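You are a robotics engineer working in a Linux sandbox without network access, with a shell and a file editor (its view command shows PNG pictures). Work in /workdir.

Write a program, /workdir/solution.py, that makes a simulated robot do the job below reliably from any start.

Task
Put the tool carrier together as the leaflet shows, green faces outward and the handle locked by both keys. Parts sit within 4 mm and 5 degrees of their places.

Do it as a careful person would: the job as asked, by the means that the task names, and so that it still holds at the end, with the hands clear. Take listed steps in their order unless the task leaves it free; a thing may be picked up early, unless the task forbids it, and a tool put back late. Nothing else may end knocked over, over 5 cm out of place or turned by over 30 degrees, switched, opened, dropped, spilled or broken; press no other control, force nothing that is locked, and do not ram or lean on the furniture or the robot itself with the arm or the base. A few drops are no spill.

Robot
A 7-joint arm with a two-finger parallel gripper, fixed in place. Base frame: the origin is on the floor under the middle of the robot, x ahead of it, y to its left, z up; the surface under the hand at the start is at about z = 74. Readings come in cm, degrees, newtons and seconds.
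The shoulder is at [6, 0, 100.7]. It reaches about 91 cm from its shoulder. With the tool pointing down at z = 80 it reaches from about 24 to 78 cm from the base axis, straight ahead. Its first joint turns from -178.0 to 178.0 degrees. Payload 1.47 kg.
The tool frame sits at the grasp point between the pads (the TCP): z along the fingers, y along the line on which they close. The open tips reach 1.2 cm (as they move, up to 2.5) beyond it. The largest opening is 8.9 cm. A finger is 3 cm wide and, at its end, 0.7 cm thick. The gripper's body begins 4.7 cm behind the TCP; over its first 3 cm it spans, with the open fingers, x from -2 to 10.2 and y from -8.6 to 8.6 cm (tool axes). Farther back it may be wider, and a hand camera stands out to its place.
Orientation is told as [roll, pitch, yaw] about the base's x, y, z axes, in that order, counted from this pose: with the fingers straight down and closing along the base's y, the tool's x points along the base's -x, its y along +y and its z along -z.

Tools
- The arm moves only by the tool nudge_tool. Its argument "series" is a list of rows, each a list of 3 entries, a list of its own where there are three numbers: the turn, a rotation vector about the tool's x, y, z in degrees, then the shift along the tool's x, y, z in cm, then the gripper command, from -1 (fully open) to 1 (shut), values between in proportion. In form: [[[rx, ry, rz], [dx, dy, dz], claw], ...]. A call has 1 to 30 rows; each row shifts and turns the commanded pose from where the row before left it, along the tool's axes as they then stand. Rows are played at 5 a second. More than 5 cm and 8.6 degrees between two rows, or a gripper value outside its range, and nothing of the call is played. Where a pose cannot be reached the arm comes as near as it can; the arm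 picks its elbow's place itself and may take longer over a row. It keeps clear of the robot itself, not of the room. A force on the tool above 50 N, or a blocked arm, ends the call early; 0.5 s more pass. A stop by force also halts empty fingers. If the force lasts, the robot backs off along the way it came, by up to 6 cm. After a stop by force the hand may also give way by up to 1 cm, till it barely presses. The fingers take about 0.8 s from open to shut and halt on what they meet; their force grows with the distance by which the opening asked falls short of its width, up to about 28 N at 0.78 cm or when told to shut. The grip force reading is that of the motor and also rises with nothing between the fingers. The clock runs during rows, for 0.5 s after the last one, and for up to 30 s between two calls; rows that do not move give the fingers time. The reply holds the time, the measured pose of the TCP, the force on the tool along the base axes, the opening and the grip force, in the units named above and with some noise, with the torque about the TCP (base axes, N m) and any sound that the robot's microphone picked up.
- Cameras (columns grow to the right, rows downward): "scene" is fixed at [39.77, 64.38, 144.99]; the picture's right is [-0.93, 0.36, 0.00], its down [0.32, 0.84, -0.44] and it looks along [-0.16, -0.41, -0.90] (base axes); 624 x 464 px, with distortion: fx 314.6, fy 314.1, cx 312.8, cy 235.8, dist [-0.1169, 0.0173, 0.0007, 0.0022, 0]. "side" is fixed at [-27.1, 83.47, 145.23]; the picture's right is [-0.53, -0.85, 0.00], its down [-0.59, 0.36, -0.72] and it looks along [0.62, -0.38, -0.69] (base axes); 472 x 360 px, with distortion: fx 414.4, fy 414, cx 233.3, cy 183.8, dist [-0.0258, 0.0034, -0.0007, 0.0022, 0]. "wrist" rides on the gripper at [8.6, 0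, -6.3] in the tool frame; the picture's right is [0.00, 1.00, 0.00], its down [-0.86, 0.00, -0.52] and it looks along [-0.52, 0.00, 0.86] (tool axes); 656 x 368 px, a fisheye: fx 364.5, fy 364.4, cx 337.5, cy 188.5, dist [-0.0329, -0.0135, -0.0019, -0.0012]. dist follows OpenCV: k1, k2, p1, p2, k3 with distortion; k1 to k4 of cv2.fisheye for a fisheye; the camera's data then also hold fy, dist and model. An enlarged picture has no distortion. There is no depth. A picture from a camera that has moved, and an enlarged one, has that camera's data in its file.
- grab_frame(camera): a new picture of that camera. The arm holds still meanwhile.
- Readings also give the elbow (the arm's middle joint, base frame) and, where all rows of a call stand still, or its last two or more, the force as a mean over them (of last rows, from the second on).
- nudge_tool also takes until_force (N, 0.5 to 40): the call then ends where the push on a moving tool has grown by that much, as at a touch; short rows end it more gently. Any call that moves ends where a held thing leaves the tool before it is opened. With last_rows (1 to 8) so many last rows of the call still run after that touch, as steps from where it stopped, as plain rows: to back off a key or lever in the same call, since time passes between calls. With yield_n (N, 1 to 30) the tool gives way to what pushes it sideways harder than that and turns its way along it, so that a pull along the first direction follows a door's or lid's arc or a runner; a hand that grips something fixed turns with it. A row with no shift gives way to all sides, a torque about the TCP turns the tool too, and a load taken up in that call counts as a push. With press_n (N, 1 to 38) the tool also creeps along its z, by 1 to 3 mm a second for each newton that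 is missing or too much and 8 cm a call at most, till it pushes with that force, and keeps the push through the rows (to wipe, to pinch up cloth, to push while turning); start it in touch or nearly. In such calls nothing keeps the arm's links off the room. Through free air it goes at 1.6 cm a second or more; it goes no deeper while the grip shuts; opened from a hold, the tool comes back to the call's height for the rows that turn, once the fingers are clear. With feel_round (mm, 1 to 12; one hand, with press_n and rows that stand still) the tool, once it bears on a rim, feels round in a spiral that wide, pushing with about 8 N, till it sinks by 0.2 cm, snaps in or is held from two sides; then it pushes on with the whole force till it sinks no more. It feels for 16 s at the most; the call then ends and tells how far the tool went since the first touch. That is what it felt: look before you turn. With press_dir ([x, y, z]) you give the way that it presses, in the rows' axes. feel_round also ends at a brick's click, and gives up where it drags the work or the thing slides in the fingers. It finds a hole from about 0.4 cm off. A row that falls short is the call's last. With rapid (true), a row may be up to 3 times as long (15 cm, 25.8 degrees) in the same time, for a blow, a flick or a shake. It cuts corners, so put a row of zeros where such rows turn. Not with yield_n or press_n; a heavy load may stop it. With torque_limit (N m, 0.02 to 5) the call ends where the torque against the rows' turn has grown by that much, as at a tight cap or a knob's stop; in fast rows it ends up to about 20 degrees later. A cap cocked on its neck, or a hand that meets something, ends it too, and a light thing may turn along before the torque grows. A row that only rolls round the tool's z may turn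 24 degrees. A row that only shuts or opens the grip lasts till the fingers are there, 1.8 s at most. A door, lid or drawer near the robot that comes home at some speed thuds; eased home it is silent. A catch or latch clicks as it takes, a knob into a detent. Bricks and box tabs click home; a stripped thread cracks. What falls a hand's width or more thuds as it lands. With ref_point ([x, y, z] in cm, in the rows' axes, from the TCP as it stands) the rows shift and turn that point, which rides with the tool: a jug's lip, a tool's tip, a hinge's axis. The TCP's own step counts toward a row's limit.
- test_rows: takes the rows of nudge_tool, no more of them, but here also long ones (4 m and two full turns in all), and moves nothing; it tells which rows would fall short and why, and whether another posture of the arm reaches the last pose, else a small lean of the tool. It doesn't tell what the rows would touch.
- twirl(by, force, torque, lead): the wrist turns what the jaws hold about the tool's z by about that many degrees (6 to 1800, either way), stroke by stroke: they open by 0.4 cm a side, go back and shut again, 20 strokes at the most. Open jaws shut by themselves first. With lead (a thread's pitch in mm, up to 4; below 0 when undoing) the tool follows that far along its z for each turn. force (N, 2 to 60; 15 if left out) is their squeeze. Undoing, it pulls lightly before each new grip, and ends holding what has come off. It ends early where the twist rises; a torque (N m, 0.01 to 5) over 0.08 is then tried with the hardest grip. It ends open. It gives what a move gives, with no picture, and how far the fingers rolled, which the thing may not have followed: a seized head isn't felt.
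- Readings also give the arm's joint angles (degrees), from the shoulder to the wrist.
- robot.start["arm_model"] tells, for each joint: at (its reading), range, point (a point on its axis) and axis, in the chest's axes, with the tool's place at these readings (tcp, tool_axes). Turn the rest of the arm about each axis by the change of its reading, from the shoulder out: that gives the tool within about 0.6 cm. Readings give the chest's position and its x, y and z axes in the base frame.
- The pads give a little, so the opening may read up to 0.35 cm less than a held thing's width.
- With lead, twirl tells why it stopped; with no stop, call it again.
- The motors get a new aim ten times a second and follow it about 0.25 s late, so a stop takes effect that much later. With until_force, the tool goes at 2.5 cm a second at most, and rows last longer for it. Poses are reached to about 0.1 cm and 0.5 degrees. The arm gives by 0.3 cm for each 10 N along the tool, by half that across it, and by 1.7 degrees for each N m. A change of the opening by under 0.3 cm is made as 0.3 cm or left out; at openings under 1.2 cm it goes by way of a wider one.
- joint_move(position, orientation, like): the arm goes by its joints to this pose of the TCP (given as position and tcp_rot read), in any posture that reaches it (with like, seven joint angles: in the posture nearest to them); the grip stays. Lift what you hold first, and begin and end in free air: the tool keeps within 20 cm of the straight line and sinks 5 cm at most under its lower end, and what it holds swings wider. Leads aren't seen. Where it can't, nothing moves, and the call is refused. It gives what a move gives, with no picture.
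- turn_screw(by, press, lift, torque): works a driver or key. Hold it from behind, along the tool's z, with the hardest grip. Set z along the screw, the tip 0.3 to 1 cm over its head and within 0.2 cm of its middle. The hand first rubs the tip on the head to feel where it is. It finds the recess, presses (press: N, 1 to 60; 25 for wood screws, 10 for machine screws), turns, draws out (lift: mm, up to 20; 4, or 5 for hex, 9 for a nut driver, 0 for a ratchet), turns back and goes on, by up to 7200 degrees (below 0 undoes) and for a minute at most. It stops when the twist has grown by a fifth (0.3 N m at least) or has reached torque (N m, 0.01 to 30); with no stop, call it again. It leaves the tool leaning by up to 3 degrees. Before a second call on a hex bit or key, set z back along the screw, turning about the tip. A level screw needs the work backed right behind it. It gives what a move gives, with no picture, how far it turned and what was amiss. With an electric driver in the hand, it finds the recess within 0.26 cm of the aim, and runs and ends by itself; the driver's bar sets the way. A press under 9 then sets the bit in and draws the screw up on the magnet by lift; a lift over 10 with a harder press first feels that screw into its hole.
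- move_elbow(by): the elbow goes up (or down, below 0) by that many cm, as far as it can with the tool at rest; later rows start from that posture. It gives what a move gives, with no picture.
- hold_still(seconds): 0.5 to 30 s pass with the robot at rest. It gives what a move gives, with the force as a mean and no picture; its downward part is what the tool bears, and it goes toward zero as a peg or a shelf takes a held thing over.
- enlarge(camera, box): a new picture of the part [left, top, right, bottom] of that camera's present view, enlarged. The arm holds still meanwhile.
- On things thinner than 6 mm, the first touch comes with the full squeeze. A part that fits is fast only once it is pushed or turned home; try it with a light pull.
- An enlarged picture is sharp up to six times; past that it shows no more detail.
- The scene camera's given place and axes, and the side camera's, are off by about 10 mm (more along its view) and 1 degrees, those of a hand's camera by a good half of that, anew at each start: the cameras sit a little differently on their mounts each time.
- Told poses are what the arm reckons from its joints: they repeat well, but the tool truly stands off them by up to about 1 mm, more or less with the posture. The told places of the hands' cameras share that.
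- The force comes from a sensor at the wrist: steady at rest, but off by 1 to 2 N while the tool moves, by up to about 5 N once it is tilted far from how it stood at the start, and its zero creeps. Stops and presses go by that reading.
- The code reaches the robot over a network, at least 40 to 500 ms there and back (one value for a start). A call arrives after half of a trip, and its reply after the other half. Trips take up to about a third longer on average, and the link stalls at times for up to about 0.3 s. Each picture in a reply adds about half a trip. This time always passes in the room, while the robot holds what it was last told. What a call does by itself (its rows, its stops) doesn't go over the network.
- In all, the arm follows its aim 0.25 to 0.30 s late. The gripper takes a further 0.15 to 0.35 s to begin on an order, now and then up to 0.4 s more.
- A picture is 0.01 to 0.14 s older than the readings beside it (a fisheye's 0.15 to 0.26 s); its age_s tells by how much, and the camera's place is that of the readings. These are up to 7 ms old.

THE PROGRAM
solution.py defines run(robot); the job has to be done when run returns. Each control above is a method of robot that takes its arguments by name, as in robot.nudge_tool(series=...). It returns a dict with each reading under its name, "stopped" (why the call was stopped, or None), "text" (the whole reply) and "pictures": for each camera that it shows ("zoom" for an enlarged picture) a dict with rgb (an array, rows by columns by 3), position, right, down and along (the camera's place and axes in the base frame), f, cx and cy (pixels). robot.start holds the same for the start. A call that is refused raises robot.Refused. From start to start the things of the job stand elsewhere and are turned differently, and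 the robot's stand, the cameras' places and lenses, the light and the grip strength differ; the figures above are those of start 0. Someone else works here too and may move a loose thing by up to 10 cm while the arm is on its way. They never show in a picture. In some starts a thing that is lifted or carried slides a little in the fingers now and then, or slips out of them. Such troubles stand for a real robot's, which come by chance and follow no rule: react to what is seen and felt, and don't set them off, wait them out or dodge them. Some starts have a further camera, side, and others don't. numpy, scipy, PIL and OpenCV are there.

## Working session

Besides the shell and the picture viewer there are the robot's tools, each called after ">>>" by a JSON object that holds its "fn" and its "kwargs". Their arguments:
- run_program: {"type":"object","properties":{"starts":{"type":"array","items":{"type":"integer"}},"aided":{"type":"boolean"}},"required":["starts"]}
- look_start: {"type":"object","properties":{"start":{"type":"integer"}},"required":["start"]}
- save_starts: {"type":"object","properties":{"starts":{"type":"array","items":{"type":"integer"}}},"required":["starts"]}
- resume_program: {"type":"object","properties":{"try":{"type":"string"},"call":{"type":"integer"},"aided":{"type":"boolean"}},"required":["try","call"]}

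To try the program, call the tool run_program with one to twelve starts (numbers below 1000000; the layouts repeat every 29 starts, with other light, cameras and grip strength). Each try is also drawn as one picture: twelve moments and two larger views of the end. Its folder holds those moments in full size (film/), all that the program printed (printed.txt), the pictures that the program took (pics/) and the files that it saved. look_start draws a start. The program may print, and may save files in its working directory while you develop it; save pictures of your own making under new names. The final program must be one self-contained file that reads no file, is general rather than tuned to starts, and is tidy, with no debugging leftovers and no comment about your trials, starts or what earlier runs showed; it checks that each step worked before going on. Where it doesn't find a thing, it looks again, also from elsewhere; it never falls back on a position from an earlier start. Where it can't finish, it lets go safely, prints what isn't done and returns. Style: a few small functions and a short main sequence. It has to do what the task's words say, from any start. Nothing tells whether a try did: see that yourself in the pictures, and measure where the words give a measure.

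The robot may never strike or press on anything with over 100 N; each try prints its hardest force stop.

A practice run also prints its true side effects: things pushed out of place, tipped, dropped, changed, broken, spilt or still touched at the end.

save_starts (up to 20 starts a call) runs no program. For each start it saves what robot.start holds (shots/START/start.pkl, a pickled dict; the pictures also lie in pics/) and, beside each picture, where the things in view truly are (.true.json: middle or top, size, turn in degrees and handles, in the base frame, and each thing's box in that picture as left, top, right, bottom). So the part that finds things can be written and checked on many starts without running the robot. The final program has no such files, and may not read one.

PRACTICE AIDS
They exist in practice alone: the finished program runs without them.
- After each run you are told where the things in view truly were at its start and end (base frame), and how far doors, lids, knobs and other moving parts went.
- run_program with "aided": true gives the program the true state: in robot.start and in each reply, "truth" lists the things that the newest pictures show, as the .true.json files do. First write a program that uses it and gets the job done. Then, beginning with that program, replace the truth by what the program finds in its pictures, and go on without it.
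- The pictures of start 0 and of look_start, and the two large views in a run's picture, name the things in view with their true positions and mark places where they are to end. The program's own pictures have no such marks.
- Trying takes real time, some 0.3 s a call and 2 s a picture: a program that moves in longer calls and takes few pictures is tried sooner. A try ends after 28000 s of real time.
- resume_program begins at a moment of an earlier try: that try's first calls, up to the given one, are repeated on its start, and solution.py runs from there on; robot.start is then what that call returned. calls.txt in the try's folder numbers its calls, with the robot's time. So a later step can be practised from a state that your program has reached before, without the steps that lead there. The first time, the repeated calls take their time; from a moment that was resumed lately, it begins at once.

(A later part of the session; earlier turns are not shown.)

```bash
cd /workdir; cat src/40_see.py
```

```text
# ---------------------------------------------------------------- seeing

ON_TABLE = np.array([1, 1, 0.02, 0.05, 0.05, 5.0])
HALF_VIEW = 29.0
CELL = 0.4
GRID = np.stack(np.meshgrid(np.arange(288) * CELL - 20, np.arange(400) * CELL - 60, indexing="ij"), -1)


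def ramp(x, low, high):
    return np.clip((x - low) / (high - low), 0, 1)


def sample(image, pixels):
    """The image's values at the pixels; 0 outside of it."""
    flat = pixels.reshape(-1, 2).astype(np.float32)
    grid = np.resize(flat, (len(flat) // 1024 + 1, 1024, 2))
    values = cv2.remap(image, grid, None, cv2.INTER_LINEAR).reshape(-1, *image.shape[2:])
    return values[:len(flat)].reshape(*pixels.shape[:-1], *image.shape[2:])


class View:
    """A wrist picture with the camera's pose."""

    def __init__(self, picture, opening, mount):
        self.rgb, self.focus = picture["rgb"], picture["f"]
        self.centre = np.array([picture["cx"], picture["cy"]])
        axes = Rotation.from_matrix(np.stack([picture[k] for k in ("right", "down", "along")], 1))
        self.told = shift(*picture["position"]) @ turn(*axes.as_rotvec(degrees=True))
        self.tool = self.told @ inv(CAMERA)
        self.opening = opening
        rays = (np.indices(self.rgb.shape[:2])[::-1].transpose(1, 2, 0) - self.centre) / self.focus
        self.framed = abs(unit(rays)[..., 1] * np.arctan(norm(rays, axis=2))) < np.radians(HALF_VIEW)
        self.smooth = cv2.GaussianBlur(np.sqrt(self.rgb.astype(np.float32)), (0, 0), 0.7)
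        self.set_mount(mount)
        self.colours = self.colour_maps()

    def set_mount(self, mount):
        self.pose = self.told @ mount
        self.clear = self.framed.astype(np.float32)
        self.blank(gripper(round(self.opening, 1)).pieces[:8], self.tool, 0.1)

    def blank(self, pieces, pose, margin):
        """Leaves out what these convex pieces cover."""
        for piece in pieces:
            grown = piece + margin * np.sign(piece - piece.mean(0))
            outline = np.clip(self.pixels(apply(pose, grown)), -5000, 5000).astype(np.int32)
            cv2.fillConvexPoly(self.clear, cv2.convexHull(outline), 0)

    def pixels(self, points):
        seen = apply(inv(self.pose), points)
        return seen[..., :2] / np.maximum(seen[..., 2:], 0.1) * self.focus + self.centre

    def colour_maps(self):
        """How much each pixel looks like wood, green paint, red wood, or any colour but grey."""
        r, g, b = np.log(self.smooth.transpose(2, 0, 1) ** 2 + 4)
        red, yellow = r - g, g - b
        grey = (np.hypot(red, yellow) < 0.25) & (self.clear > 0)
        if grey.mean() > 0.05:
            red, yellow = red - np.median(red[grey]), yellow - np.median(yellow[grey])
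        tint = ramp(np.hypot(red, yellow), 0.15, 0.33)
        hue = np.degrees(np.arctan2(yellow, red))
        wood = ramp(hue, 42, 52) * ramp(hue, 115, 100)
        green = ramp(hue % 360, 100, 115) * ramp(hue % 360, 230, 200)
        return np.dstack([wood, green, ramp(hue, 58, 48) * ramp(hue, 10, 25), np.ones_like(hue)]) * tint[..., None]

    def unhidden(self, points, parts):
        """Which points lie in the picture, behind neither a finger nor a part."""
        pixels = self.pixels(points)
        shown = (sample(self.clear, pixels) > 0.99) & (abs(pixels - 327.5).max(1) < 322)
        for part in parts:
            outline = self.pixels(apply(part.pose, part.shape.corners))
            near = shown & (pixels > outline.min(0)).all(1) & (pixels < outline.max(0)).all(1)
            if near.any():
                back = inv(part.pose)
                shown[near] = ~part.shape.hides(apply(back, points[near]), apply(back, self.pose[:3, 3]))
        return shown


class Trace:
    """The edges that a part should show in a view, and the contrast found across them."""

    def __init__(self, part, view, others, reach):
        index = np.arange(0, len(part.shape.edges), int(np.clip(norm(part.middle() - view.pose[:3, 3]) / 9, 1, 4)))
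        rows = part.shape.edges[index]
        sight = unit(apply(inv(part.pose), view.pose[:3, 3]) - rows[:, 0])
        facing = np.einsum("nkj,nj->nk", rows[:, 2:], sight)
        rim = facing.prod(1) < 0
        flatness = abs((rows[:, 2] * rows[:, 3]).sum(1))
        keep = (facing.max(1) > 0) & (rim | (flatness < 0.75)) & (norm(np.cross(rows[:, 1], sight), axis=1) > 0.25)
        keep[keep] = view.unhidden(apply(part.pose, rows[keep, 0]), [part] + [p for p in others if p is not part])
        rows, sight, self.rim, sharp = rows[keep], sight[keep], rim[keep], flatness[keep] < 0.5
        self.index, self.count = index[keep], len(rows)
        if not self.count:
            return
        out = unit(np.cross(rows[:, 1], sight))
        out *= np.sign((out * (rows[:, 2] + rows[:, 3])).sum(1, keepdims=True) + 1e-9)
        cut = abs(np.einsum("nkj,nj->nk", rows[:, 2:], out)).min(1) * part.shape.bevel * self.rim * sharp
        points = rows[:, 0] - cut[:, None] * out
        self.pixels = view.pixels(apply(part.pose, points))
        way = unit(view.pixels(apply(part.pose, points + 0.01 * rows[:, 1])) - self.pixels)
        self.across = across = way[:, ::-1] * [1, -1]
        self.part, self.view, self.points = part, view, apply(part.pose, points)
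        seen = apply(inv(view.pose), self.points)
        self.scale = view.focus / seen[:, 2]
        pull = np.c_[across, -(across * seen[:, :2]).sum(1) / seen[:, 2]] * self.scale[:, None]
        self.pull = pull @ view.pose[:3, :3].T
        self.reach = np.maximum(reach * self.scale, 2.5)
        self.offsets = np.arange(-np.ceil(self.reach.max()) - 2, np.ceil(self.reach.max()) + 2.1)
        strip = self.pixels[:, None] + across[:, None] * self.offsets[:, None]
        slope = np.gradient(sum(sample(view.smooth, strip + k * way[:, None]) for k in (-2, 0, 2)) / 3, axis=1)
        self.contrast = norm(slope - 0.55 * slope.mean(2, keepdims=True), axis=2)
        self.contrast *= abs(strip - 327.5).max(2) < 324

    def slopes(self, frame):
        """How many pixels each edge point moves as the part shifts and turns in this frame."""
        pull = self.pull @ frame[:3, :3]
        return np.c_[pull, np.radians(np.cross(apply(inv(frame), self.points), pull))]

    def support(self, frame, moves):
        """For each small move of the part, how much contrast its edges would lie on."""
        wide = ndimage.maximum_filter1d(self.contrast, 1 + 2 * int(np.median(self.reach) / 12 + 0.5), axis=1)
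        index = np.clip(np.rint(self.slopes(frame) @ moves.T - self.offsets[0]), 0, len(self.offsets) - 1).astype(int)
        return (0.5 + 0.5 * self.rim) @ np.take_along_axis(ramp(wide, 0.05, 0.4), index, 1)

    def nearest(self):
        """Distance in pixels to the likeliest edge in the picture, and its weight."""
        before, here, after = self.contrast[:, :-2], self.contrast[:, 1:-1], self.contrast[:, 2:]
        far = abs(self.offsets[1:-1]) / self.reach[:, None]
        score = np.minimum(here, 0.8) * np.exp(-1.4 * far ** 2) * ((here >= before) & (here > after) & (far <= 1))
        best = np.arange(self.count), score.argmax(1)
        bend = np.minimum(before[best] - 2 * here[best] + after[best], -1e-6)
        offset = self.offsets[1:-1][best[1]] + np.clip(0.5 * (before[best] - after[best]) / bend, -0.5, 0.5)
        return offset, ramp(here[best], 0.06, 0.3) * (score[best] > 0) * (0.4 + 0.6 * self.rim)

    def hits(self):
        """How well each point lies on an edge in the picture."""
        offset, weight = self.nearest()
        return weight * (abs(offset) < 0.8 + 0.05 * self.scale)


def traces(part, views, others, reach):
    return [t for t in (Trace(part, view, others, reach) for view in views) if t.count > 5]


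def displace(parts, frame, move):
    for part in parts:
        part.pose = frame @ twist(move) @ inv(frame) @ part.pose


def snap(parts, frame, spans, views, others):
    """Moves parts together to the best of a grid of poses; spans gives the range of each freedom of the frame."""
    moves = np.array(list(product(*[np.linspace(-s, s, 17) if s else [0] for s in spans])))
    reach = max(spans[:3]) + np.radians(max(spans[3:])) * parts[0].shape.size.max() / 2
    support = sum(t.support(frame, moves) for part in parts for t in traces(part, views, others, reach))
    displace(parts, frame, moves[np.argmax(support - 1e-6 * norm(moves, axis=1))])


def weights(trace, offset, weight):
    noise = 0.4 + 0.025 * trace.scale
    return weight / (1 + (offset / np.maximum(trace.reach / 4, noise)) ** 2) / noise ** 2 / 10


def settle(groups, views, others, reaches=(0.3, 0.18, 0.12)):
    """Fits poses to the edges nearby. A group holds parts that move as one, a frame, and the slack in that frame."""
    slack = np.concatenate([group[2] for group in groups])
    moved = np.zeros(len(slack))
    for reach in reaches:
        found = [(np.hstack([t.slopes(frame) * (part in parts) for parts, frame, _ in groups]), t, *t.nearest())
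                 for part in {p for group in groups for p in group[0]} for t in traces(part, views, others, reach)]
        move = np.zeros(len(slack))
        for _ in range(4):
            stiffness, force = np.diag(slack ** -2.0), -moved / slack ** 2
            for slopes, trace, offset, weight in found:
                weighted = slopes.T * weights(trace, offset - slopes @ move, weight)
                stiffness, force = stiffness + weighted @ slopes, force + weighted @ offset
            move = np.linalg.solve(stiffness, force)
        moved += move
        for (parts, frame, _), v in zip(groups, move.reshape(-1, 6)):
            displace(parts, frame, v)


def evidence(parts, views, others):
    """For each edge point in view: where it lies across its edge, how well it is borne out, and how much it counts."""
    return {(k, t.view, i): row for k, part in enumerate(parts) for t in traces(part, views, others, 0.2)
            for i, *row in zip(t.index, t.pixels, t.across, t.hits(), 0.4 + 0.6 * t.rim)}


def refit(parts, frame, slack, spans, views, others, drift=0.0, odds=2.0):
    """Fits parts that move as one. A farther pose, sought about the drift, must beat the near one by these odds."""
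    moved = [part.at(shift(z=drift) @ part.pose) for part in parts]
    scene = [part for part in others if part not in parts] + moved
    for share in (1, 0.3):
        snap(moved, frame, np.multiply(spans, share), views, scene)
    settle([(moved, frame, np.maximum(slack, np.divide(spans, 3)))], views, scene, (0.18, 0.12, 0.12))
    settle([(parts, frame, slack)], views, others)
    here, there = evidence(parts, views, others), evidence(moved, views, scene)
    alike = {p for p in here.keys() & there.keys() if abs((here[p][0] - there[p][0]) @ here[p][1]) < 2}
    (near, a), (far, b) = (np.sum([rows[p][2:] for p in rows.keys() - alike] + [[4, 8]], 0) for rows in (here, there))
    note("   refit", parts[0].name, near, a, far, b, untwist(inv(frame) @ moved[0].pose @ inv(parts[0].pose) @ frame), "TAKEN" * int(far / b > odds * near / a))
    if far / b > odds * near / a:
        for part, copy in zip(parts, moved):
            part.pose = copy.pose


def likeness(part, views, others):
    """From 0 to 1: how well the pictures show the part's edges and, where there is no glare, its colours."""
    points, hues = apply(part.pose, part.shape.skin[:, 0]), []
    for view in views:
        shown = view.unhidden(points, [part] + [p for p in others if p is not part])
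        pixels = view.pixels(points[shown])
        colours = sample(view.colours, pixels)[np.arange(shown.sum()), part.shape.skin_colours[shown]]
        hues += list(np.maximum(colours, 0.7 * (sample(view.smooth, pixels).max(1) > 15)))
    edges = traces(part, views, others, 0.2)
    share = sum(t.hits().sum() for t in edges) / (30 + sum((0.4 + 0.6 * t.rim).sum() for t in edges))
    return share * min(1.0, 1.5 * np.mean(hues + [0.0]))


@lru_cache(24)
def top_map(views, height):
    """Seen from above at this height: where all views show which colour, their lines, and how many see it."""
    points = np.dstack([GRID, np.full(GRID.shape[:2], TABLE + height)]).astype(np.float32)
    colours, lines, count = np.zeros((*GRID.shape[:2], 4), np.float32), 0, 0
    least = np.full((2, *GRID.shape[:2]), 2, np.float32)
    for view in views:
        pixels = view.pixels(points)
        shown = sample(view.clear, pixels) > 0.99
        here = sample(view.colours, pixels) * shown[..., None]
        along_x, along_y = np.gradient(sample(view.smooth, pixels), axis=(0, 1))
        doubled = -((along_x + 1j * along_y) ** 2).sum(2)
        lines = lines + shown * doubled / (abs(doubled) + 0.5)
        colours, count = colours + here, count + shown
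        tint = np.where(shown, here[..., ANY], 2)
        least = np.minimum(least, [tint, np.maximum(least[0], tint)])
    filled = np.where(count > 2, 0.6 * least[0] + 0.4 * least[1], np.where(count > 0, least[0], 0.5))
    return filled[..., None] * colours / np.maximum(colours[..., ANY:], 0.5), lines / np.maximum(count, 2), count


def stencils(shape, rest, views):
    """Pairs of a map from above and of weighted points that should lie on it where the shape is."""
    steps = np.arange(-36, 37) * CELL
    for height in (0.7, 5.5, 10.5):
        points = np.stack(np.meshgrid(steps, steps, [height], indexing="ij"), -1).reshape(-1, 3)
        cut = np.any([shape.distances(apply(inv(rest), points + [0, 0, z])).min(1) < 0 for z in (0, 1)], 0)
        if cut.sum() > 20:
            ring = abs(ndimage.distance_transform_edt(~cut.reshape(len(steps), -1)).ravel() * CELL - 1.1) < 0.5
            colours = top_map(views, height)[0]
            tinted = np.minimum(colours[..., sorted(set(shape.colours))].sum(2), colours[..., ANY])
            yield tinted, points, 0.2 * (cut / cut.sum() - ring / ring.sum())
    points, ways = apply(rest, shape.edges[::4, 0]), shape.edges[::4, 1] @ rest[:3, :3].T
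    heights = np.round(points[:, 2] / 0.35) * 0.35
    weights = (abs(ways[:, 2]) < 0.15) * np.where(heights > 0.1, 1, 0.5)
    for height in sorted(set(heights), key=lambda h: -weights[heights == h].sum())[:4]:
        yield (top_map(views, height)[1], points,
               weights * (heights == height) / weights.sum() * (ways[:, 0] - 1j * ways[:, 1]) ** 2)


def likely_poses(shape, rest, views, allowed):
    """The poses on the table at which the shape matches the maps from above, the best first."""
    yaws = np.arange(0, 360 if shape in LOPSIDED or not upright(rest) else 180, 3)
    size = GRID.shape[:2]
    sheets = [(fft.fft2(image.astype(np.complex64)), points[weights != 0], weights[weights != 0])
              for image, points, weights in stencils(shape, rest, views)]
    scores = []
    for yaw in yaws:
        total = 0
        for spectrum, points, weights in sheets:
            kernel = np.zeros(size, np.complex64)
            phase = np.exp(-2j * np.radians(yaw)) if np.iscomplexobj(weights) else 1
            np.add.at(kernel, tuple(np.rint(-apply(turn(z=yaw), points)[:, :2] / CELL).astype(int).T), weights * phase)
            total = total + spectrum * fft.fft2(kernel)
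        scores.append(fft.ifft2(total).real * allowed)
    scores = np.array(scores)
    peaks = np.argwhere((scores == ndimage.maximum_filter(scores, 5, mode="wrap")) & (scores > 0.4 * scores.max()))
    peaks = sorted(peaks, key=lambda p: -scores[tuple(p)])[:200]
    return [shift(*GRID[i, j], TABLE) @ turn(z=yaws[k]) @ rest for k, i, j in peaks]


def facing_views(part, views, count=5):
    """The views that show most of the part, nearest their middle."""
    points = part.cloud()[::10]
    return sorted(views, key=lambda v: norm(v.pixels(part.middle()) - v.centre) / v.focus
                  - 2 * v.unhidden(points, []).mean())[:count]


def rate(shape, rest, count, views, known, allowed):
    """Rows of likeness and part for the likeliest poses of a shape that lies like this, apart from the known parts."""
    rated, sure = [], []
    for pose in likely_poses(shape, rest, views, allowed):
        part = Part(NAMES[shape], shape, pose)
        if len(sure) == count or len(rated) > 10 * count or any(overlap(part, other, 0.15) for other in known + sure):
            continue
        near = facing_views(part, views)
        snap([part], pose @ inv(rest), [0.8, 0.8, 0, 0, 0, 50 / shape.size.max()], near, known + sure)
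        settle([([part], pose @ inv(rest), ON_TABLE)], near, known + sure)
        rated.append((likeness(part, near, known + sure), part))
        if rated[-1][0] > 0.72 and not any(overlap(part, other) for other in known + sure):
            sure.append(part)
    note("detect", NAMES[shape], upward(rest), [round(r[0], 2) for r in rated])
    return rated


def detect(shape, rotations, count, views, known, allowed):
    """Up to count parts of this shape, lying in one of these ways, that the views show."""
    rated = [row for rotation in rotations for row in rate(shape, resting(shape, rotation), count, views, known, allowed)]
    found = []
    for score, part in sorted(rated, key=lambda r: -r[0]):
        if score > 0.55 and len(found) < count and not any(overlap(part, other) for other in known + found):
            found.append(part)
    return found


def right_way_round(part, views, others):
    """The part as it was found or with top and bottom swapped, which only its notches tell apart."""
    middle, near = shift(*part.shape.middle), facing_views(part, views, 7)
    ways = [part.at(part.pose @ middle @ T @ inv(middle)) for T in (SAME, turn(y=180))]
    for way in ways:
        settle([([way], shift(*way.middle()), ON_TABLE)], near, others)
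    note("  ways", [round(likeness(way, near, others), 2) for way in ways])
    return max(ways, key=lambda way: likeness(way, near, others))


def overlap(a, b, share=0.03):
    inside = b.shape.distances(apply(inv(b.pose), a.cloud())).min(1) < -0.05
    return inside.mean() > share or norm(a.middle() - b.middle()) < 1.5


def matched_rays(views):
    """Pairs of views, and of directions in their cameras, that show the same spot."""
    sift, spots, pairs = cv2.SIFT_create(1500, contrastThreshold=0.02), [], []
    for view in views:
        mask = cv2.erode(view.clear.astype(np.uint8), np.ones((41, 41), np.uint8))
        points, marks = sift.detectAndCompute(cv2.cvtColor(view.rgb, cv2.COLOR_RGB2GRAY), mask)
        pixels = np.reshape([p.pt for p in points], (-1, 2)) - 0.25
        spots.append((unit(np.c_[(pixels - view.centre) / view.focus, np.ones(len(pixels))]), marks))
    for (i, (a, marks_a)), (j, (b, marks_b)) in combinations(enumerate(spots), 2):
        if len(a) > 2 and len(b) > 2 and 5 < norm(views[i].pose[:3, 3] - views[j].pose[:3, 3]) < 55:
            pairs += [(i, j, a[m.queryIdx], b[m.trainIdx]) for m, second in cv2.BFMatcher().knnMatch(marks_a, marks_b, 2)
                      if m.distance < 0.7 * second.distance]
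    return [np.array(column) for column in zip(*pairs)]


def triangulate(views, mount, i, j, a, b):
    """The spots where matched rays meet, and by what angle they miss each other."""
    poses = np.array([view.told @ mount for view in views])
    a, b = np.einsum("nij,nj->ni", poses[i, :3, :3], a), np.einsum("nij,nj->ni", poses[j, :3, :3], b)
    base, normal = poses[j, :3, 3] - poses[i, :3, 3], np.cross(a, b)
    depth = (np.cross(base, b) * normal).sum(1) / (normal ** 2).sum(1)
    miss = (base * normal).sum(1) / np.hypot(norm(np.cross(base, a), axis=1), norm(np.cross(base, b), axis=1))
    return poses[i, :3, 3] + depth[:, None] * a, np.degrees(miss)


def mount_from_spots(views):
    """How the camera sits on the hand, from spots seen twice; also those spots."""
    rays, mount = matched_rays(views), np.zeros(6)
    for scale in (1.0, 0.3, 0.08):
        def misses(v):
            return np.r_[triangulate(views, twist(v), *rays)[1], 0.05 * v]
        mount = least_squares(misses, mount, loss="cauchy", f_scale=scale).x
    spots, miss = triangulate(views, twist(mount), *rays)
    return twist(mount), spots[abs(miss) < 0.12]


def mount_from_edges(views, parts, mount):
    """Refines the camera's seat together with the poses of the parts on the table."""
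    for reach in (0.3, 0.2, 0.15, 0.12):
        size = 6 + 6 * len(parts)
        stiffness, force = np.diag(np.r_[[4.0] * 6, np.tile(ON_TABLE ** -2.0 * [1, 1, 100, 100, 100, 1], len(parts))]), np.zeros(size)
        for k, part in enumerate(parts):
            index = np.r_[:6, 6 + 6 * k:12 + 6 * k]
            for trace in traces(part, views, parts, reach):
                offset, weight = trace.nearest()
                slopes = np.c_[-trace.slopes(trace.view.pose), trace.slopes(shift(*part.middle()))]
                weighted = slopes.T * weights(trace, offset, weight)
                stiffness[np.ix_(index, index)] += weighted @ slopes
                force[index] += weighted @ offset
        moves = np.linalg.solve(stiffness, force).reshape(-1, 6)
        mount = mount @ twist(moves[0])
        for view in views:
            view.set_mount(mount)
        for part, move in zip(parts, moves[1:]):
            displace([part], shift(*part.middle()), move)
    return mount


def surroundings(views, parts, spots):
    """Points on the things that are not of the kit, and how far each cell lies inside the bare table."""
    seen, tinted = 0, 0
    for view in views:
        for part in parts:
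            view.blank(part.shape.pieces, part.pose, 0.4)
        pixels = view.pixels(np.dstack([GRID, np.full(GRID.shape[:2], TABLE)]))
        shown = sample(view.clear, pixels) > 0.99
        seen, tinted = seen + shown, tinted + shown * sample(view.colours[..., ANY], pixels)
    top_map.cache_clear()
    colours, _, count = top_map(views, 1.4)
    low = ndimage.binary_opening((colours[..., ANY] > 0.6) & (count > 1), np.ones((2, 2)))
    low = GRID[low & ~ndimage.binary_erosion(low, iterations=2) & (norm(GRID - SHOULDER[:2], axis=2) < 85)]
    low = thinned(np.c_[low, np.full(len(low), TABLE + 2.0)], 0.8)
    for side in parts:
        # Light from the sides tints the table next to them.
        low = low[(SIDE.distances(apply(inv(side.pose), low)).min(1) > 4.5) | (side.shape is not SIDE)]
    spots = thinned(spots[(spots[:, 2] > TABLE + 3) & (spots[:, 2] < TABLE + 32)], 0.7)
    spots = spots[cKDTree(clouds(parts)).query(spots)[0] > 2]
    spots = spots[cKDTree(spots).query(spots, 3)[0][:, 2] < 6]
    spread = np.array([(x, y, z) for x, y in ((2, 0), (-2, 0), (0, 2), (0, -2)) for z in range(2, -30, -2)])
    tall = (spots[:, None] + spread).reshape(-1, 3)
    tall = thinned(tall[tall[:, 2] > TABLE], 2.0)
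    bare = (tinted < 0.4 * seen) & (distance_map(tall) > 4) | (distance_map(clouds(parts)) < 1.5)
    bare = ndimage.binary_closing(bare, np.ones((3, 3)))
    return np.vstack([low, tall]), ndimage.distance_transform_edt(bare & (norm(GRID - SHOULDER[:2], axis=2) > 24)) * CELL


def thinned(points, spacing):
    return points[np.unique(np.floor(points / spacing), axis=0, return_index=True)[1]]


def confirmed(part, views, others):
    """Fits a part's pose on its level, and tells whether the views show it there."""
    near = facing_views(part, views)
    settle([([part], shift(*part.middle()), ON_TABLE)], near, others)
    note("  confirm", part.name, likeness(part, near, others))
    return likeness(part, near, others) > 0.5


def stand_contents(stand):
    return [Part(NAMES[shape], shape, stand.pose @ seat) for shape, seat in IN_STAND]


def find_kit(views, parts, fallen):
    """Adds to the known parts those of the kit that the views show; if asked, fallen ones too."""
    radius = norm(GRID - SHOULDER[:2], axis=2)
    allowed = (top_map(views, 0.7)[2] > 1) & (radius > 24) & (radius < 88)

    def missing(shape):
        return KIT[shape] - sum(part.shape is shape for part in parts)

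    for shape in KIT:
        if missing(shape) and shape is STAND:
            for full in detect(FULL_STAND, [SAME], 1, views, parts, allowed):
                parts += [Part("stand", STAND, full.pose)] + stand_contents(full)
        seats = [p for stand in parts if stand.shape is STAND for p in stand_contents(stand) if p.shape is shape]
        parts += [p for p in seats if missing(shape) and not any(gap(p.pose, q.pose)[0] < 1 for q in parts if q.shape is shape)
                  and confirmed(p, views, parts)][:missing(shape)]
        if missing(shape) and shape is not STAND:
            rotations = [SAME] * (shape is not KEY) + FALLEN[shape] * fallen
            parts += [right_way_round(part, views, parts) if fallen and shape in (SIDE, DIVIDER, HOLDER) else part
                      for part in detect(shape, rotations, missing(shape), views, parts, allowed)]
    return parts
```

```bash
cd /workdir; cat src/50_plan.py
```

```text
# ---------------------------------------------------------------- planning

ROOM = 0.3

# The leaflet's steps: the part, and its place in the carrier's frame.
STEPS = ([("end", shift(9.3 * s) @ turn(z=90 * s)) for s in (-1, 1)]
         + [("slat", shift(0, y, 1.2)) for y in (0, -3.05, 3.05)]
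         + [("side", shift(0, -5.235)), ("side", shift(0, 5.235) @ REVERSED)]
         + [("divider", shift(x, 0, 2.6) @ turn(z=90)) for x in (-3.4, 3.4)]
         + [("bit holder", shift(0, 0, 5.2)), ("handle bar", shift(0, 0, 11.7))]
         + [("key", shift(x, 0, 10.65) @ turn(z=90)) for x in (-10.46, 10.46)])

# Per shape: its thickness, the height of the finger tips on it, and the offsets and pitches to choose from.
GRIPS = {END: (1.4, 11.0, [0], [0, 10, 20, 30, 40, -10, -20]),
         SLAT: (3.0, 0.3, [-4.65], [-11]),
         SIDE: (1.2, 3.6, [0, 1, -1, 5.5, -5.5], [10, 0, 20, 30, -10]),
         DIVIDER: (0.8, 1.65, [-2.0, -2.4, 2.0, 2.4], [25, 30, 35, -25, -30]),
         HOLDER: (2.4, 0.25, [-0.8, -0.5, -1.2], [10, 5, 15, 20]),
         BAR: (1.8, 0.25, [-2.7], [40, 45, 30, 20, 10, 0]),
         KEY: (0.8, 4.5, [0], [0, 8, -8])}
# How far along its length a fallen part is gripped.
TURNING_SPOT = {END: 11.5, DIVIDER: 2.9, KEY: 4.4}
# How far the bar is from its place when it sets out, and when it balances in the first end.
SLIDE, BALANCE = 23.6, 9.3

# A way to take a part: the tool's pose in the part's frame, how the fingers come down, and how the place is turned.
Grip = namedtuple("Grip", "cost pose thickness opening lean flip")


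def standing_grips(shape, tips):
    """Rows of a cost, a tool pose in the part's frame and the thickness between the fingers."""
    width, low, offsets, pitches = GRIPS[shape]
    for offset, pitch, flip in product(offsets, pitches, (SAME, REVERSED)):
        height = (tips or low) + 1.55 * abs(np.sin(np.radians(pitch)))
        yield (0.02 * abs(offset - offsets[0]) + (0.03 if shape is BAR else 0.004) * abs(pitch - pitches[0]),
               shift(z=height) @ flip @ DOWN @ shift(offset) @ turn(y=pitch) @ shift(z=-tip_depth(width)), width)


def turning_grips(shape, flat, long, pitches):
    """The same for a part that lies with the axis flat up; the hand leans towards the axis long."""
    frame = np.eye(4)
    frame[:3, :3] = np.c_[long, np.cross(flat, long), flat]
    points, spot = apply(inv(frame), shape.edges[:, 0]), TURNING_SPOT.get(shape, 0)
    low = points[abs(points[:, 0] - spot) < 3, 2].min() + (GRIPS[shape][1] if flat[2] else 0.17)
    for pitch, flip in product(pitches, (SAME, REVERSED)):
        corner = 1.55 * np.sin(np.radians(pitch))
        tips = shift(spot - corner, 0, low + abs(corner)) @ turn(y=pitch) @ flip @ DOWN
        x, _, z = apply(inv(tips), points).T
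        across = points[(abs(x) < 1.55) & (z < 0), 1]
        width = np.ptp(across)
        yield (0.015 * abs(pitch - pitches[0]),
               frame @ shift(y=across.min() + width / 2) @ tips @ shift(z=-tip_depth(width)), width)


def grips(shape, pose, place, tips=None):
    """The grips by which a part can go from lying as at pose to lying as at place."""
    before, after = upward(pose), upward(place)
    if before @ after == 0:
        return list(turning_grips(shape, *((after, before) if before[0] else (before, after)), (45, 35, 55, 25)))
    if upright(pose):
        return list(standing_grips(shape, tips))
    return list(turning_grips(shape, before, np.eye(3)[2 * (shape in (END, KEY))], (0, 15, -15, 30, -30)))


def by_tail(grip):
    """The bar's second grip: farther back, where it stays outside of the end, and deeper."""
    return shift(9.2 * np.sign(grip[0, 3]), 0, -0.35 - 1.55 * abs(grip[2, 0])) @ grip


def clearance(solid, pose, points):
    near = points[abs(points - apply(pose, solid.middle)).max(1) < solid.size.max() / 2 + 6]
    return solid.distances(apply(inv(pose), near)).min(initial=5.0)


def hand_room(tool, width, points):
    """How far the hand and the wrist stay from the points, and the camera from the table."""
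    wrist = norm(points - wrist_joint(tool), axis=1).min(initial=11.0) - 6
    camera = (tool @ CAMERA)[2, 3] - TABLE - 3
    return min(wrist, camera, clearance(gripper(round(width, 1)), tool, points))


def strain(tool, width, points, wanted):
    """0 for a tool pose with all the room it wants; 10 or more for one that will not do."""
    spare = spare_reach(tool)
    if spare < 0.4 or abs(polar(tool)[3]) > 166:
        return 20.0
    room = hand_room(tool, width, points)
    return 10.0 * (room < 0.08) + max(0, 1 - room / wanted) + 0.3 * max(0, 1 - spare / 4)


def leaned(tool, angle):
    return shift(z=0.03 * abs(angle)) @ tool @ shift(z=1) @ turn(x=angle) @ shift(z=-1)


def best_grip(part, place, points, tips=None):
    """The grip that suits both ends of a move best."""
    options = []
    for cost, grip, width in grips(part.shape, part.pose, place, tips):
        leans = (0, 4, -4, 8, -8) if spare_reach(part.pose @ grip) < 1 else (0,)
        taking = min((strain(leaned(part.pose @ grip, lean), width + extra, points, 2.0) + 0.1 * (2 - extra)
                      + 0.05 * abs(lean), min(width + extra, FULL_OPEN), lean) for extra in (2.0, 0.9) for lean in leans)
        tools = [grip]
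        if part.shape is BAR and place[2, 3] > TABLE + 5 and upright(place):
            tools = [shift(SLIDE * np.sign(grip[0, 3])) @ grip, by_tail(grip)]
        for flip in (SAME, REVERSED) if upright(place) and part.shape not in LOPSIDED else (SAME,):
            putting = sum(strain(place @ flip @ tool, width + 0.5, points, 0.7) for tool in tools)
            options.append(Grip(cost + taking[0] + putting, grip, width, *taking[1:], flip))
    return min(options, key=lambda option: option.cost)


def within_reach(tool):
    """The pose, drawn towards the shoulder as far as the arm needs it."""
    inward = shift(*0.5 * unit((SHOULDER - tool[:3, 3]) * [1, 1, 0]))
    while spare_reach(tool) < 0.4 and polar(tool)[1] > 45:
        tool = inward @ tool
    return tool


def route(start, goal, width, points, held=None):
    """Legs that go up, round and down, as low as is safe."""
    options = []
    for rise in range(0, 30, 3):
        height = max(start[2, 3], goal[2, 3]) + rise
        a, b = (within_reach(shift(z=height - T[2, 3]) @ T) for T in (start, goal))
        legs = [line(start, a), sweep(a, b), line(b, goal)]
        room = min(hand_room(tool, width, points) for tool in legs[1])
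        if held:
            room = min([room] + [clearance(held.shape, tool @ inv(start) @ held.pose, points) for tool in legs[1]])
        options.append((min(room, 1.5) - 0.01 * rise, legs))
        if room > 1.5:
            break
    return max(options, key=lambda option: option[0])[1]


def distance_map(points):
    """How far each cell of the table lies from the nearest point."""
    cells = np.rint((points[:, :2] - GRID[0, 0]) / CELL).astype(int)
    free = np.ones(GRID.shape[:2], bool)
    free[tuple(cells[((cells >= 0) & (cells < free.shape)).all(1)].T)] = False
    return ndimage.distance_transform_edt(free) * CELL


def table_spots(length, width):
    """Poses all over the table in front of the arm, and the cells that a rectangle covers at each."""
    poses = np.array([around(bearing, radius, TABLE) @ turn(z=yaw) for radius in np.arange(32, 64, 1.5)
                      for bearing in np.arange(-50, 95, 85 / radius) for yaw in range(0, 180, 10)])
    area = np.array(list(product(np.linspace(-0.5, 0.5, 13) * length, np.linspace(-0.5, 0.5, 8) * width, [0], [1])))
    cells = np.rint(((poses[:, :2] @ area.T).transpose(0, 2, 1) - GRID[0, 0]) / CELL).astype(np.int16)
    return poses, (cells[..., 0], cells[..., 1])


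def spread_out(poses, cost, count):
    """The numbers of the cheapest poses that are not much alike."""
    cost, chosen = cost.copy(), []
    for _ in range(count):
        k = cost.argmin()
        chosen.append(k)
        turned = np.degrees(np.arccos(np.clip(abs(poses[:, :2, 0] @ poses[k, :2, 0]), 0, 1)))
        cost[norm(poses[:, :2, 3] - poses[k, :2, 3], axis=1) + turned / 5 < 5.5] = np.inf
    return chosen


def clouds(parts, *more):
    return np.vstack([part.cloud() for part in parts] + list(more))


def end_order(site, parts, clutter):
    """The cost of the best way to stand the ends up at the site, which end goes first, and the site turned to suit."""
    options = []
    for ends, flip in product(permutations([p for p in parts if p.shape is END]), (SAME, REVERSED)):
        rest = [p for p in parts if p.shape is not END]
        first, second = (end.at(site @ flip @ place) for end, (_, place) in zip(ends, STEPS))
        cost = 10 * (clearance(END, first.pose, ends[1].cloud()) < 1)
        cost += best_grip(ends[0], first.pose, clouds(rest + [ends[1]], clutter)).cost
        cost += best_grip(ends[1], second.pose, clouds(rest + [first], clutter)).cost
        options.append((cost, ends[0], site @ flip))
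    return min(options, key=lambda option: option[0])


def later_cost(site, parts, clutter):
    """How awkward the remaining parts are to fetch once the ends stand at the site."""
    ends = [Part("end", END, site @ place) for _, place in STEPS[:2]]
    cost = 0
    for part in parts:
        places = [place for name, place in STEPS if name == part.name]
        if places and part.shape is not END:
            others = [p for p in parts if p is not part and p.shape is not END and ORDER[p.name] >= ORDER[part.name]]
            cost += min(best_grip(part, site @ place, clouds(ends + others, clutter)).cost for place in places[:1])
    return cost


ORDER = {name: k for k, (name, _) in enumerate(STEPS + [("stand", None)])}


def in_the_way(site, parts):
    """The parts that lie on the table where the carrier is to stand."""
    return [p for p in parts if p.shape in (SLAT, HOLDER, SIDE, BAR) and p.pose[2, 3] < TABLE + 0.4
            and (abs(apply(inv(site), p.cloud())[:, :2]) < [12.2, 7.6]).all(1).any()]


def choose_site(parts, clutter, bare):
    """Where to build: on bare table, with room round it and for the bar, and few parts to clear away."""
    poses, cells = table_spots(22.8, 13.6)
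    fixed = distance_map(clouds([p for p in parts if p.shape not in (END, SLAT, HOLDER)]))[cells].min(1)
    edge = bare[cells].min(1)
    cost = 100.0 * (np.minimum(fixed, edge) < 1.2) + 2 * ramp(fixed, 6, 1) + 1.5 * ramp(edge, 5, 1)
    for part in parts:
        if part.shape in (SLAT, HOLDER):
            apart = distance_map(part.cloud())[cells].min(1)
            cost += np.where(apart < 1.2, 2.0, ramp(apart, 4, 1))
    outward = poses[:, :2, 3] - SHOULDER[:2]
    cost += 0.03 * abs(norm(outward, axis=1) - 48) + 4 * ramp(abs((unit(outward) * poses[:, :2, 0]).sum(1)), 0.4, 1)
    options = []
    for k in spread_out(poses, cost, 8):
        if not options or cost[k] + 5 < min(option[0] for option in options):
            left = [p for p in parts if p not in in_the_way(poses[k], parts)]
            options.append((cost[k] + later_cost(poses[k], left, clutter), poses[k], left))
            note("site", cost[k], options[-1][0], poses[k][:2, 3], heading(poses[k][:, 0]), len(parts) - len(left))
    ranked = [(total, *end_order(site, left, clutter)) for total, site, left in sorted(options, key=lambda o: o[0])[:3]]
    note("ends", [(round(r[0], 1), round(r[1], 1)) for r in ranked])
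    return min(ranked, key=lambda r: r[0] + r[1])[2:]


def next_rests(part):
    """Rows of a cost and a way to put a part down: a fallen one a quarter turn nearer to upright, or else as it lies."""
    if upright(part.pose) or upward(part.pose)[0]:
        return [(0, SAME)]
    turned = {KEY: [], END: [SAME]}.get(part.shape, ON_END)
    return [(0, T) for T in turned] + [(5, max(FALLEN[part.shape] + [turn(x=180)], key=lambda T: T[2, :3] @ part.pose[2, :3]))]


def choose_parking(part, site, parts, clutter, bare):
    """A free spot for a part, at which the hand can put it down and take it again for its next move."""
    others = [p for p in parts if p is not part]
    carrier = apply(site, np.array(list(product(range(-12, 13), range(-7, 8), range(0, 16, 3))), float))
    free, points = np.minimum(distance_map(clouds(others, carrier)), bare - 1), clouds(others, clutter, carrier)
    options = []
    for extra, rotation in next_rests(part):
        rest = resting(part.shape, rotation)
        size = np.ptp(apply(rest, part.shape.corners), axis=0)
        poses, cells = table_spots(*size[:2])
        cost = extra + 10 * ramp(free[cells].min(1), 5 + size[2] / 4, 0) + 0.04 * norm(poses[:, :3, 3] - part.middle(), axis=1)
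        onward = SAME if upright(rest) or upward(rest)[0] or part.shape in (END, KEY) else ON_END[0]
        for k, flip in product(spread_out(poses, cost, 10), (SAME, REVERSED)[:2 - (upright(rest) and part.shape not in LOPSIDED)]):
            place = poses[k] @ flip @ rest
            again = min(c + strain(place @ grip, width + 2, points, 2.0) for c, grip, width in grips(part.shape, place, onward))
            options.append((cost[k] + again + best_grip(part, place, points).cost, place))
    note("parking", min(o[0] for o in options), len(options))
    return min(options, key=lambda option: option[0])[1]
```

```bash
cd /workdir; sed -n 1,300p src/60_work.py
```

```text
# ---------------------------------------------------------------- handling

TOUR = ([(bearing, 69, 0, 31) for bearing in range(90, -60, -20)] + [(b, 46, -90, 14) for b in (-35, 0, 35, 70)]
        + [(b, 50, 90, 14) for b in (75, 45, 15, -15)])
PADS = np.array([0, 0, 1.5])
AS_TAKEN = np.array([0.08, 0.05, 0.03, 0.1, 0.25, 0.1])
IN_SLOT = np.array([0.1, 0.1, 0.03, 1.0, 0.3, 0.5])
PLAY = {END: [0.3, 0.3, 0.01, 0.2, 0.02, 2], SLAT: [0.2, 0.2, 0.01, 0.05, 0.02, 1], SIDE: [0.2, 0.2, 0.02, 0.4, 0.05, 1],
        DIVIDER: [0.1, 0.1, 0.02, 0.4, 0.1, 1], HOLDER: [0.1, 0.2, 0.02, 0.2, 0.1, 1], BAR: [0.3, 0.1, 0.05, 0.4, 0.1, 0.5],
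        KEY: [0.1, 0.1, 0.05, 1, 1, 2]}
AS_ONE = np.array([0.3, 0.3, 0.02, 0.03, 0.03, 0.6])


class Bench:
    """The arm, and what is known of the things on the table."""

    def __init__(self, robot):
        self.arm = Arm(robot)
        self.mount = np.eye(4)
        self.parts, self.built = [], []
        self.clutter, self.bare, self.site = np.zeros((0, 3)), None, shift(z=TABLE)
        self.held = self.grip = self.as_taken = self.in_hand = self.taken_from = None

    def loose(self, name=None):
        return [p for p in self.parts if p not in self.built and name in (None, p.name)]

    def points(self, without=None):
        return clouds([p for p in self.parts if p not in (self.held, without)], self.clutter)

    def moved(self, stopped=None):
        """Lets the held part follow the hand; a slip or a stop is a trouble."""
        part = self.held
        if part and self.arm.opening < 0.8 * self.grip.thickness - 0.45:
            self.held = None
            self.parts.remove(part)
            raise Trouble(f"the {part.name} slipped out of the fingers")
        if part:
            part.pose = self.arm.pose @ self.in_hand
        if stopped:
            raise Trouble(stopped)

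    def travel(self, goal, width=None):
        legs = route(self.arm.pose, goal, self.arm.opening, self.points(), self.held)
        poses = [pose for leg in legs for pose in leg + [leg[-1]] * 2]
        self.moved(self.arm.play(poses, width, rest=0))
        if gap(self.arm.pose, goal)[0] > 2:
            raise Trouble("the arm did not get there")

    def view(self, width=380):
        view = View(self.arm.picture(width), self.arm.opening, self.mount)
        keep_view(self, view)  # dev
        return view

    def view_of(self, spot, roll, pitch, height):
        self.travel(within_reach(aimed(spot, roll, pitch, height)))
        self.arm.raise_elbow()
        return self.view(460)


def take_stock(bench, attempt):
    """Tours the table with the wrist camera and finds the kit; each attempt has other viewpoints."""
    bench.moved(bench.arm.go(within_reach(shift(z=113 - bench.arm.pose[2, 3]) @ bench.arm.pose)))
    views = tuple(bench.view_of(around(bearing - 7 * attempt % 11, radius, TABLE)[:3, 3], roll, pitch, 47)
                  for bearing, radius, roll, pitch in TOUR)
    keep_tour(bench, views)  # dev
    mount, spots = mount_from_spots(views)
    for view in views:
        view.set_mount(mount)
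    if len(bench.built) < 3 and not all(confirmed(part, views, bench.parts) for part in bench.built):
        bench.built = []
    bench.parts = find_kit(views, [p for p in bench.parts if p in bench.built or p.shape is STAND
                                   or confirmed(p, views, bench.parts)], attempt > 0)
    bench.mount = mount_from_edges(views, bench.parts, mount)
    bench.clutter, bench.bare = surroundings(views, bench.parts, spots)
    note("mount", untwist(bench.mount), len(bench.parts))
    if bench.built:
        inspect(bench)
    elif attempt == 0 and len(bench.parts) < sum(KIT.values()):
        raise Trouble("not all parts were found")


def sight(bench, part):
    """Measures a part from where the hand is; tells whether it is there."""
    views = [bench.view()]
    before = part.pose  # dev
    if part.in_stand():
        stand = [p for p in bench.loose() if p.shape is STAND or p.in_stand()]
        settle([(stand, part.pose, AS_ONE), ([part], part.pose, IN_SLOT)], views, bench.parts)
    else:
        settle([([part], shift(*part.middle()), ON_TABLE)], views, bench.parts)
    note("  sight", part.name, likeness(part, views, bench.parts), untwist(inv(before) @ part.pose))
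    snapshot(bench, "sight")
    return likeness(part, views, bench.parts) > 0.45


def grasp(bench, part, grip):
    """Closes the fingers, which turn and centre the part between them."""
    arm = bench.arm
    arm.jaws(0)
    note("  grip", arm.opening, grip.thickness, arm.force)
    if abs(arm.opening - grip.thickness + 0.1) > 0.28 + 0.07 * grip.thickness:
        arm.jaws(grip.opening)
        raise Trouble(f"the {part.name} is not in the fingers")
    off = untwist(inv(arm.pose) @ part.pose @ grip.pose) * [1, 0, 1, 0, 1, 0]
    bench.held, bench.grip, bench.taken_from = part, grip, part.pose
    bench.in_hand = bench.as_taken = twist(off) @ inv(grip.pose)


def backed_off(tool, part, distance):
    """The tool pose this far from a part: straight up from an upright one, else along the fingers."""
    return shift(z=distance) @ tool if upright(part.pose) else tool @ shift(z=-distance)


def take(bench, part, grip):
    """Comes down on a part, after a last look at it, and grips it."""
    arm, tool = bench.arm, leaned(part.pose @ grip.pose, grip.lean)
    depth = 3.5
    if upright(part.pose):
        depth = part.cloud()[:, 2].max() - (tool @ shift(z=tip_depth(grip.opening)))[2, 3] + 1.55 * abs(tool[2, 0])
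    bench.travel(within_reach(backed_off(tool, part, depth + 5)), grip.opening)
    if not sight(bench, part):
        raise Trouble(f"the {part.name} is not where it was")
    tool = leaned(part.pose @ grip.pose, grip.lean)
    bench.moved(arm.go(backed_off(tool, part, depth + 0.5), 1.5))
    if arm.go(tool, 0.5, until_force=6) and gap(arm.pose, tool)[0] > 0.3:
        raise Trouble(f"the fingers did not get round the {part.name}")
    grasp(bench, part, grip)


def pick(bench, part, place, tips=None):
    """Lifts a part so that it can go to this place; gives the turn of the place that suits the grip."""
    grip = best_grip(part, place, bench.points(part), tips)
    note("pick", part.name, grip.cost, grip.pose[:3, 3], upward(part.pose), upward(place), grip.opening, grip.lean, polar(part.pose @ grip.pose), polar(place @ grip.flip @ grip.pose))
    take(bench, part, grip)
    bench.moved(bench.arm.go(within_reach(shift(z=2.5) @ bench.arm.pose), 0.7))
    return grip.flip


def measure(bench, odds=2.0):
    """Measures how the held part sits in the fingers, and where the carrier stands as seen from here.

    Only the short parts show enough edges to follow a slide in the fingers; the others level out as they land.
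    """
    part, views = bench.held, [bench.view()]
    part.pose = bench.arm.pose @ bench.as_taken
    before, ref = bench.as_taken, bench.built[0].pose if bench.built else np.eye(4)  # dev
    pads = shift(*apply(bench.arm.pose, PADS)) @ turn(z=heading(bench.arm.pose[:, 1]) - 90)
    if part.shape in (DIVIDER, HOLDER, KEY):
        refit([part], pads, AS_TAKEN, [0.5 * (part.shape is not KEY), 0, 0.6, 0, 8, 0], views, bench.parts, -0.4, odds)
    elif not upright(bench.taken_from):
        refit([part], pads, AS_TAKEN * [1, 1, 1, 1, 8, 1], [0, 0, 0.6, 0, 12, 0], views, bench.parts, 0, 1.2)
    else:
        settle([([part], pads, AS_TAKEN)], views, bench.parts)
    if bench.built:
        refit(bench.built, carrier_frame(bench), AS_ONE, [3.0 if part.shape is BAR else 0.8, 0.8, 0, 0, 0, 2.5], views, bench.parts)
    bench.in_hand = inv(bench.arm.pose) @ part.pose
    note("  measure", likeness(part, views, bench.parts), untwist(inv(pads) @ part.pose @ inv(bench.arm.pose @ before) @ pads), "carrier", untwist(inv(bench.site) @ bench.built[0].pose @ inv(ref) @ bench.site) if bench.built else "")
    snapshot(bench, "measure")


def bring(bench, pose, step=3.5, **guard):
    """Moves the held part to a pose."""
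    bench.moved(bench.arm.go(pose @ inv(bench.in_hand), step, **guard))


def wriggle(bench, pose, sway):
    """Sways the held part from side to side while easing it down."""
    moves = [pose[:3, :3] @ [sway * np.sin(6 * np.pi * t), sway * np.sin(4 * np.pi * t), -0.35 * t]
             for t in np.arange(1, 25) / 24]
    bench.arm.play([shift(*move) @ bench.arm.pose for move in moves], until_force=9)
    bench.moved()
    note("  wriggle", untwist(inv(pose) @ bench.held.pose), bench.arm.force)


def lower(bench, pose, step=0.15, sways=(0.12, 0.22)):
    """Lowers the held part to a pose, wriggling it where it catches; gives the height by which it falls short."""
    for sway in (*sways, None):
        bench.arm.go(pose @ inv(bench.in_hand), step, until_force=3)
        bench.moved()
        short = bench.held.pose[2, 3] - pose[2, 3]
        note("  lower", untwist(inv(pose) @ bench.held.pose), bench.arm.force)
        if short < 0.3 or sway is None:
            return short
        wriggle(bench, pose, sway)


def let_go(bench, rise):
    arm, part = bench.arm, bench.held
    arm.jaws(bench.grip.thickness + (0.6 if upright(bench.taken_from) else 1.2))
    bench.held = None
    bench.moved(arm.go(backed_off(arm.pose, part, 2), 0.7, rest=0))
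    bench.moved(arm.go(within_reach(backed_off(arm.pose, part, rise)), 1.5))


def set_down(bench, place):
    """Puts the held part down on the table, or in the stand."""
    slot = 1.5 * bench.held.at(place).in_stand()
    bench.travel(shift(z=2.5 + slot) @ place @ inv(bench.in_hand))
    measure(bench)
    bring(bench, shift(z=1.5 + slot) @ place, 0.8)
    bring(bench, shift(z=0.8 + slot) @ place)
    if lower(bench, shift(z=-0.1) @ place, sways=(0.12, 0.22) if slot else ()) > 1.2:
        raise Trouble(f"the {bench.held.name} did not come down")
    bench.held.pose = place
    let_go(bench, 3)


def withdraw(bench):
    """Draws the held part out of the carrier, or the empty hand away. A bar that is half in is left balanced."""
    arm, part = bench.arm, bench.held
    if part and part.shape is BAR and upright(bench.taken_from) and abs(part.pose[2, 3] - seat(bench, len(bench.built))[2, 3]) < 1:
        back = np.sign(bench.grip.pose[0, 3]) * part.pose[:3, 0]
        short = (part.middle() - carrier_frame(bench)[:3, 3]) @ back
        half_in = abs(bench.grip.pose[0, 3]) > BALANCE
        if short < SLIDE + 1:
            bench.moved(arm.go(shift(*((BALANCE if half_in else SLIDE + 1) - short) * back) @ arm.pose, 0.5))
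        if half_in:
            let_go(bench, 1)
    bench.moved(arm.go(within_reach(shift(z=4.5) @ arm.pose), 0.5))


def parking(bench, part):
    return choose_parking(part, carrier_frame(bench), bench.parts, bench.clutter, bench.bare)


def free_hand(bench):
    """Puts a held part back where it came from, or else down where it is, and takes the hand away."""
    with suppress(Trouble):
        withdraw(bench)
        if bench.held and bench.held.shape is DIVIDER and bench.held.at(bench.taken_from).in_stand():
            set_down(bench, parking(bench, bench.held))
        elif bench.held:
            set_down(bench, bench.taken_from)
    with suppress(Trouble):
        if bench.held:
            bench.arm.go(shift(z=TABLE - bench.held.cloud()[:, 2].min() - 1) @ bench.arm.pose, 0.4, until_force=3)
            let_go(bench, 5)


def inspect(bench):
    """Measures each part of the carrier from two sides, and checks the latest one."""
    spot = carrier_frame(bench)[:3, 3] + [0, 0, 5]
    views = [bench.view_of(spot, roll, pitch, 31) for roll, pitch in ((-35, 10), (35, 28))]
    before = [p.pose for p in bench.built]  # dev
    latest = bench.built[-1]
    refit(bench.built, carrier_frame(bench), AS_ONE, [2.4, 1.6, 0, 0, 0, 6], views, bench.parts)
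    if latest.shape is not END:
        refit([latest], shift(*latest.middle()) @ turn(z=heading(latest.pose[:, 0])), np.array(PLAY[latest.shape]),
              [0, 0.8, 0.8, 0, 4, 0], views, bench.parts, drift=0.6)
    settle([([p], p.pose, PLAY[p.shape]) for p in bench.built], views, bench.parts)
    note_inspect(bench, views, before)  # dev
    snapshot(bench, "inspect")
    if likeness(latest, views, bench.parts) < 0.4 or not seated(bench, len(bench.built) - 1):
        bench.built.pop()
        raise Trouble(f"the {latest.name} does not sit in its place")


# ---------------------------------------------------------------- the steps

def spanning(a, b, height):
    """The level frame midway between two points whose x axis runs from the first to the second."""
    return shift(*(a + b)[:2] / 2, height) @ turn(z=heading(b - a))


def carrier_frame(bench):
    if len(bench.built) < 2:
        return bench.built[0].pose @ inv(STEPS[0][1]) if bench.built else bench.site
    first, second = bench.built[:2]
    return spanning(first.point(), second.point(), first.pose[2, 3])


def seat(bench, step):
    """Where a step's part belongs, going by the parts that are to hold it."""
    (name, place), built = STEPS[step], bench.built
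    x, y, z = place[:3, 3]
    height = carrier_frame(bench)[2, 3] + z if built else TABLE
    if name == "side":
        return spanning(built[0].point(-y, 0, 3.2), built[1].point(y, 0, 3.2), height) @ (SAME if y < 0 else REVERSED)
    if name == "divider":
        return spanning(built[5].point(x, 0, 6.4), built[6].point(-x, 0, 6.4), height)
    if name == "bit holder":
        return spanning(built[7].point(z=3.5), built[8].point(z=3.5), height)
    if name == "handle bar":
        return spanning(built[0].point(z=12.8), built[1].point(z=12.8), height)
    if name == "key":
        bar, end = built[10], built[int(x > 0)]
        slot = bar.point(x * np.sign(bar.pose[:3, 0] @ carrier_frame(bench)[:3, 0]), 0, 2.2)
        return shift(*(slot + end.point(0, -1.16, 13.9))[:2] / 2, height) @ turn(z=heading(bar.pose[:, 0]) + 90)
    return carrier_frame(bench) @ place


def seated(bench, step):
    """Whether a step's part is down in its seat; ends and slats may still need a shift sideways."""
    part = bench.built[step]
    off = untwist(inv(seat(bench, step)) @ part.pose)[:3]
    tilt = np.degrees(np.arccos(min(1, part.pose[2, 2])))
    return abs(off[2]) < 0.3 and norm(off[:2]) < (1.0 if part.shape in (END, SLAT) else 0.35) and tilt < 4.5


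def easiest(bench, step, tips=None):
```

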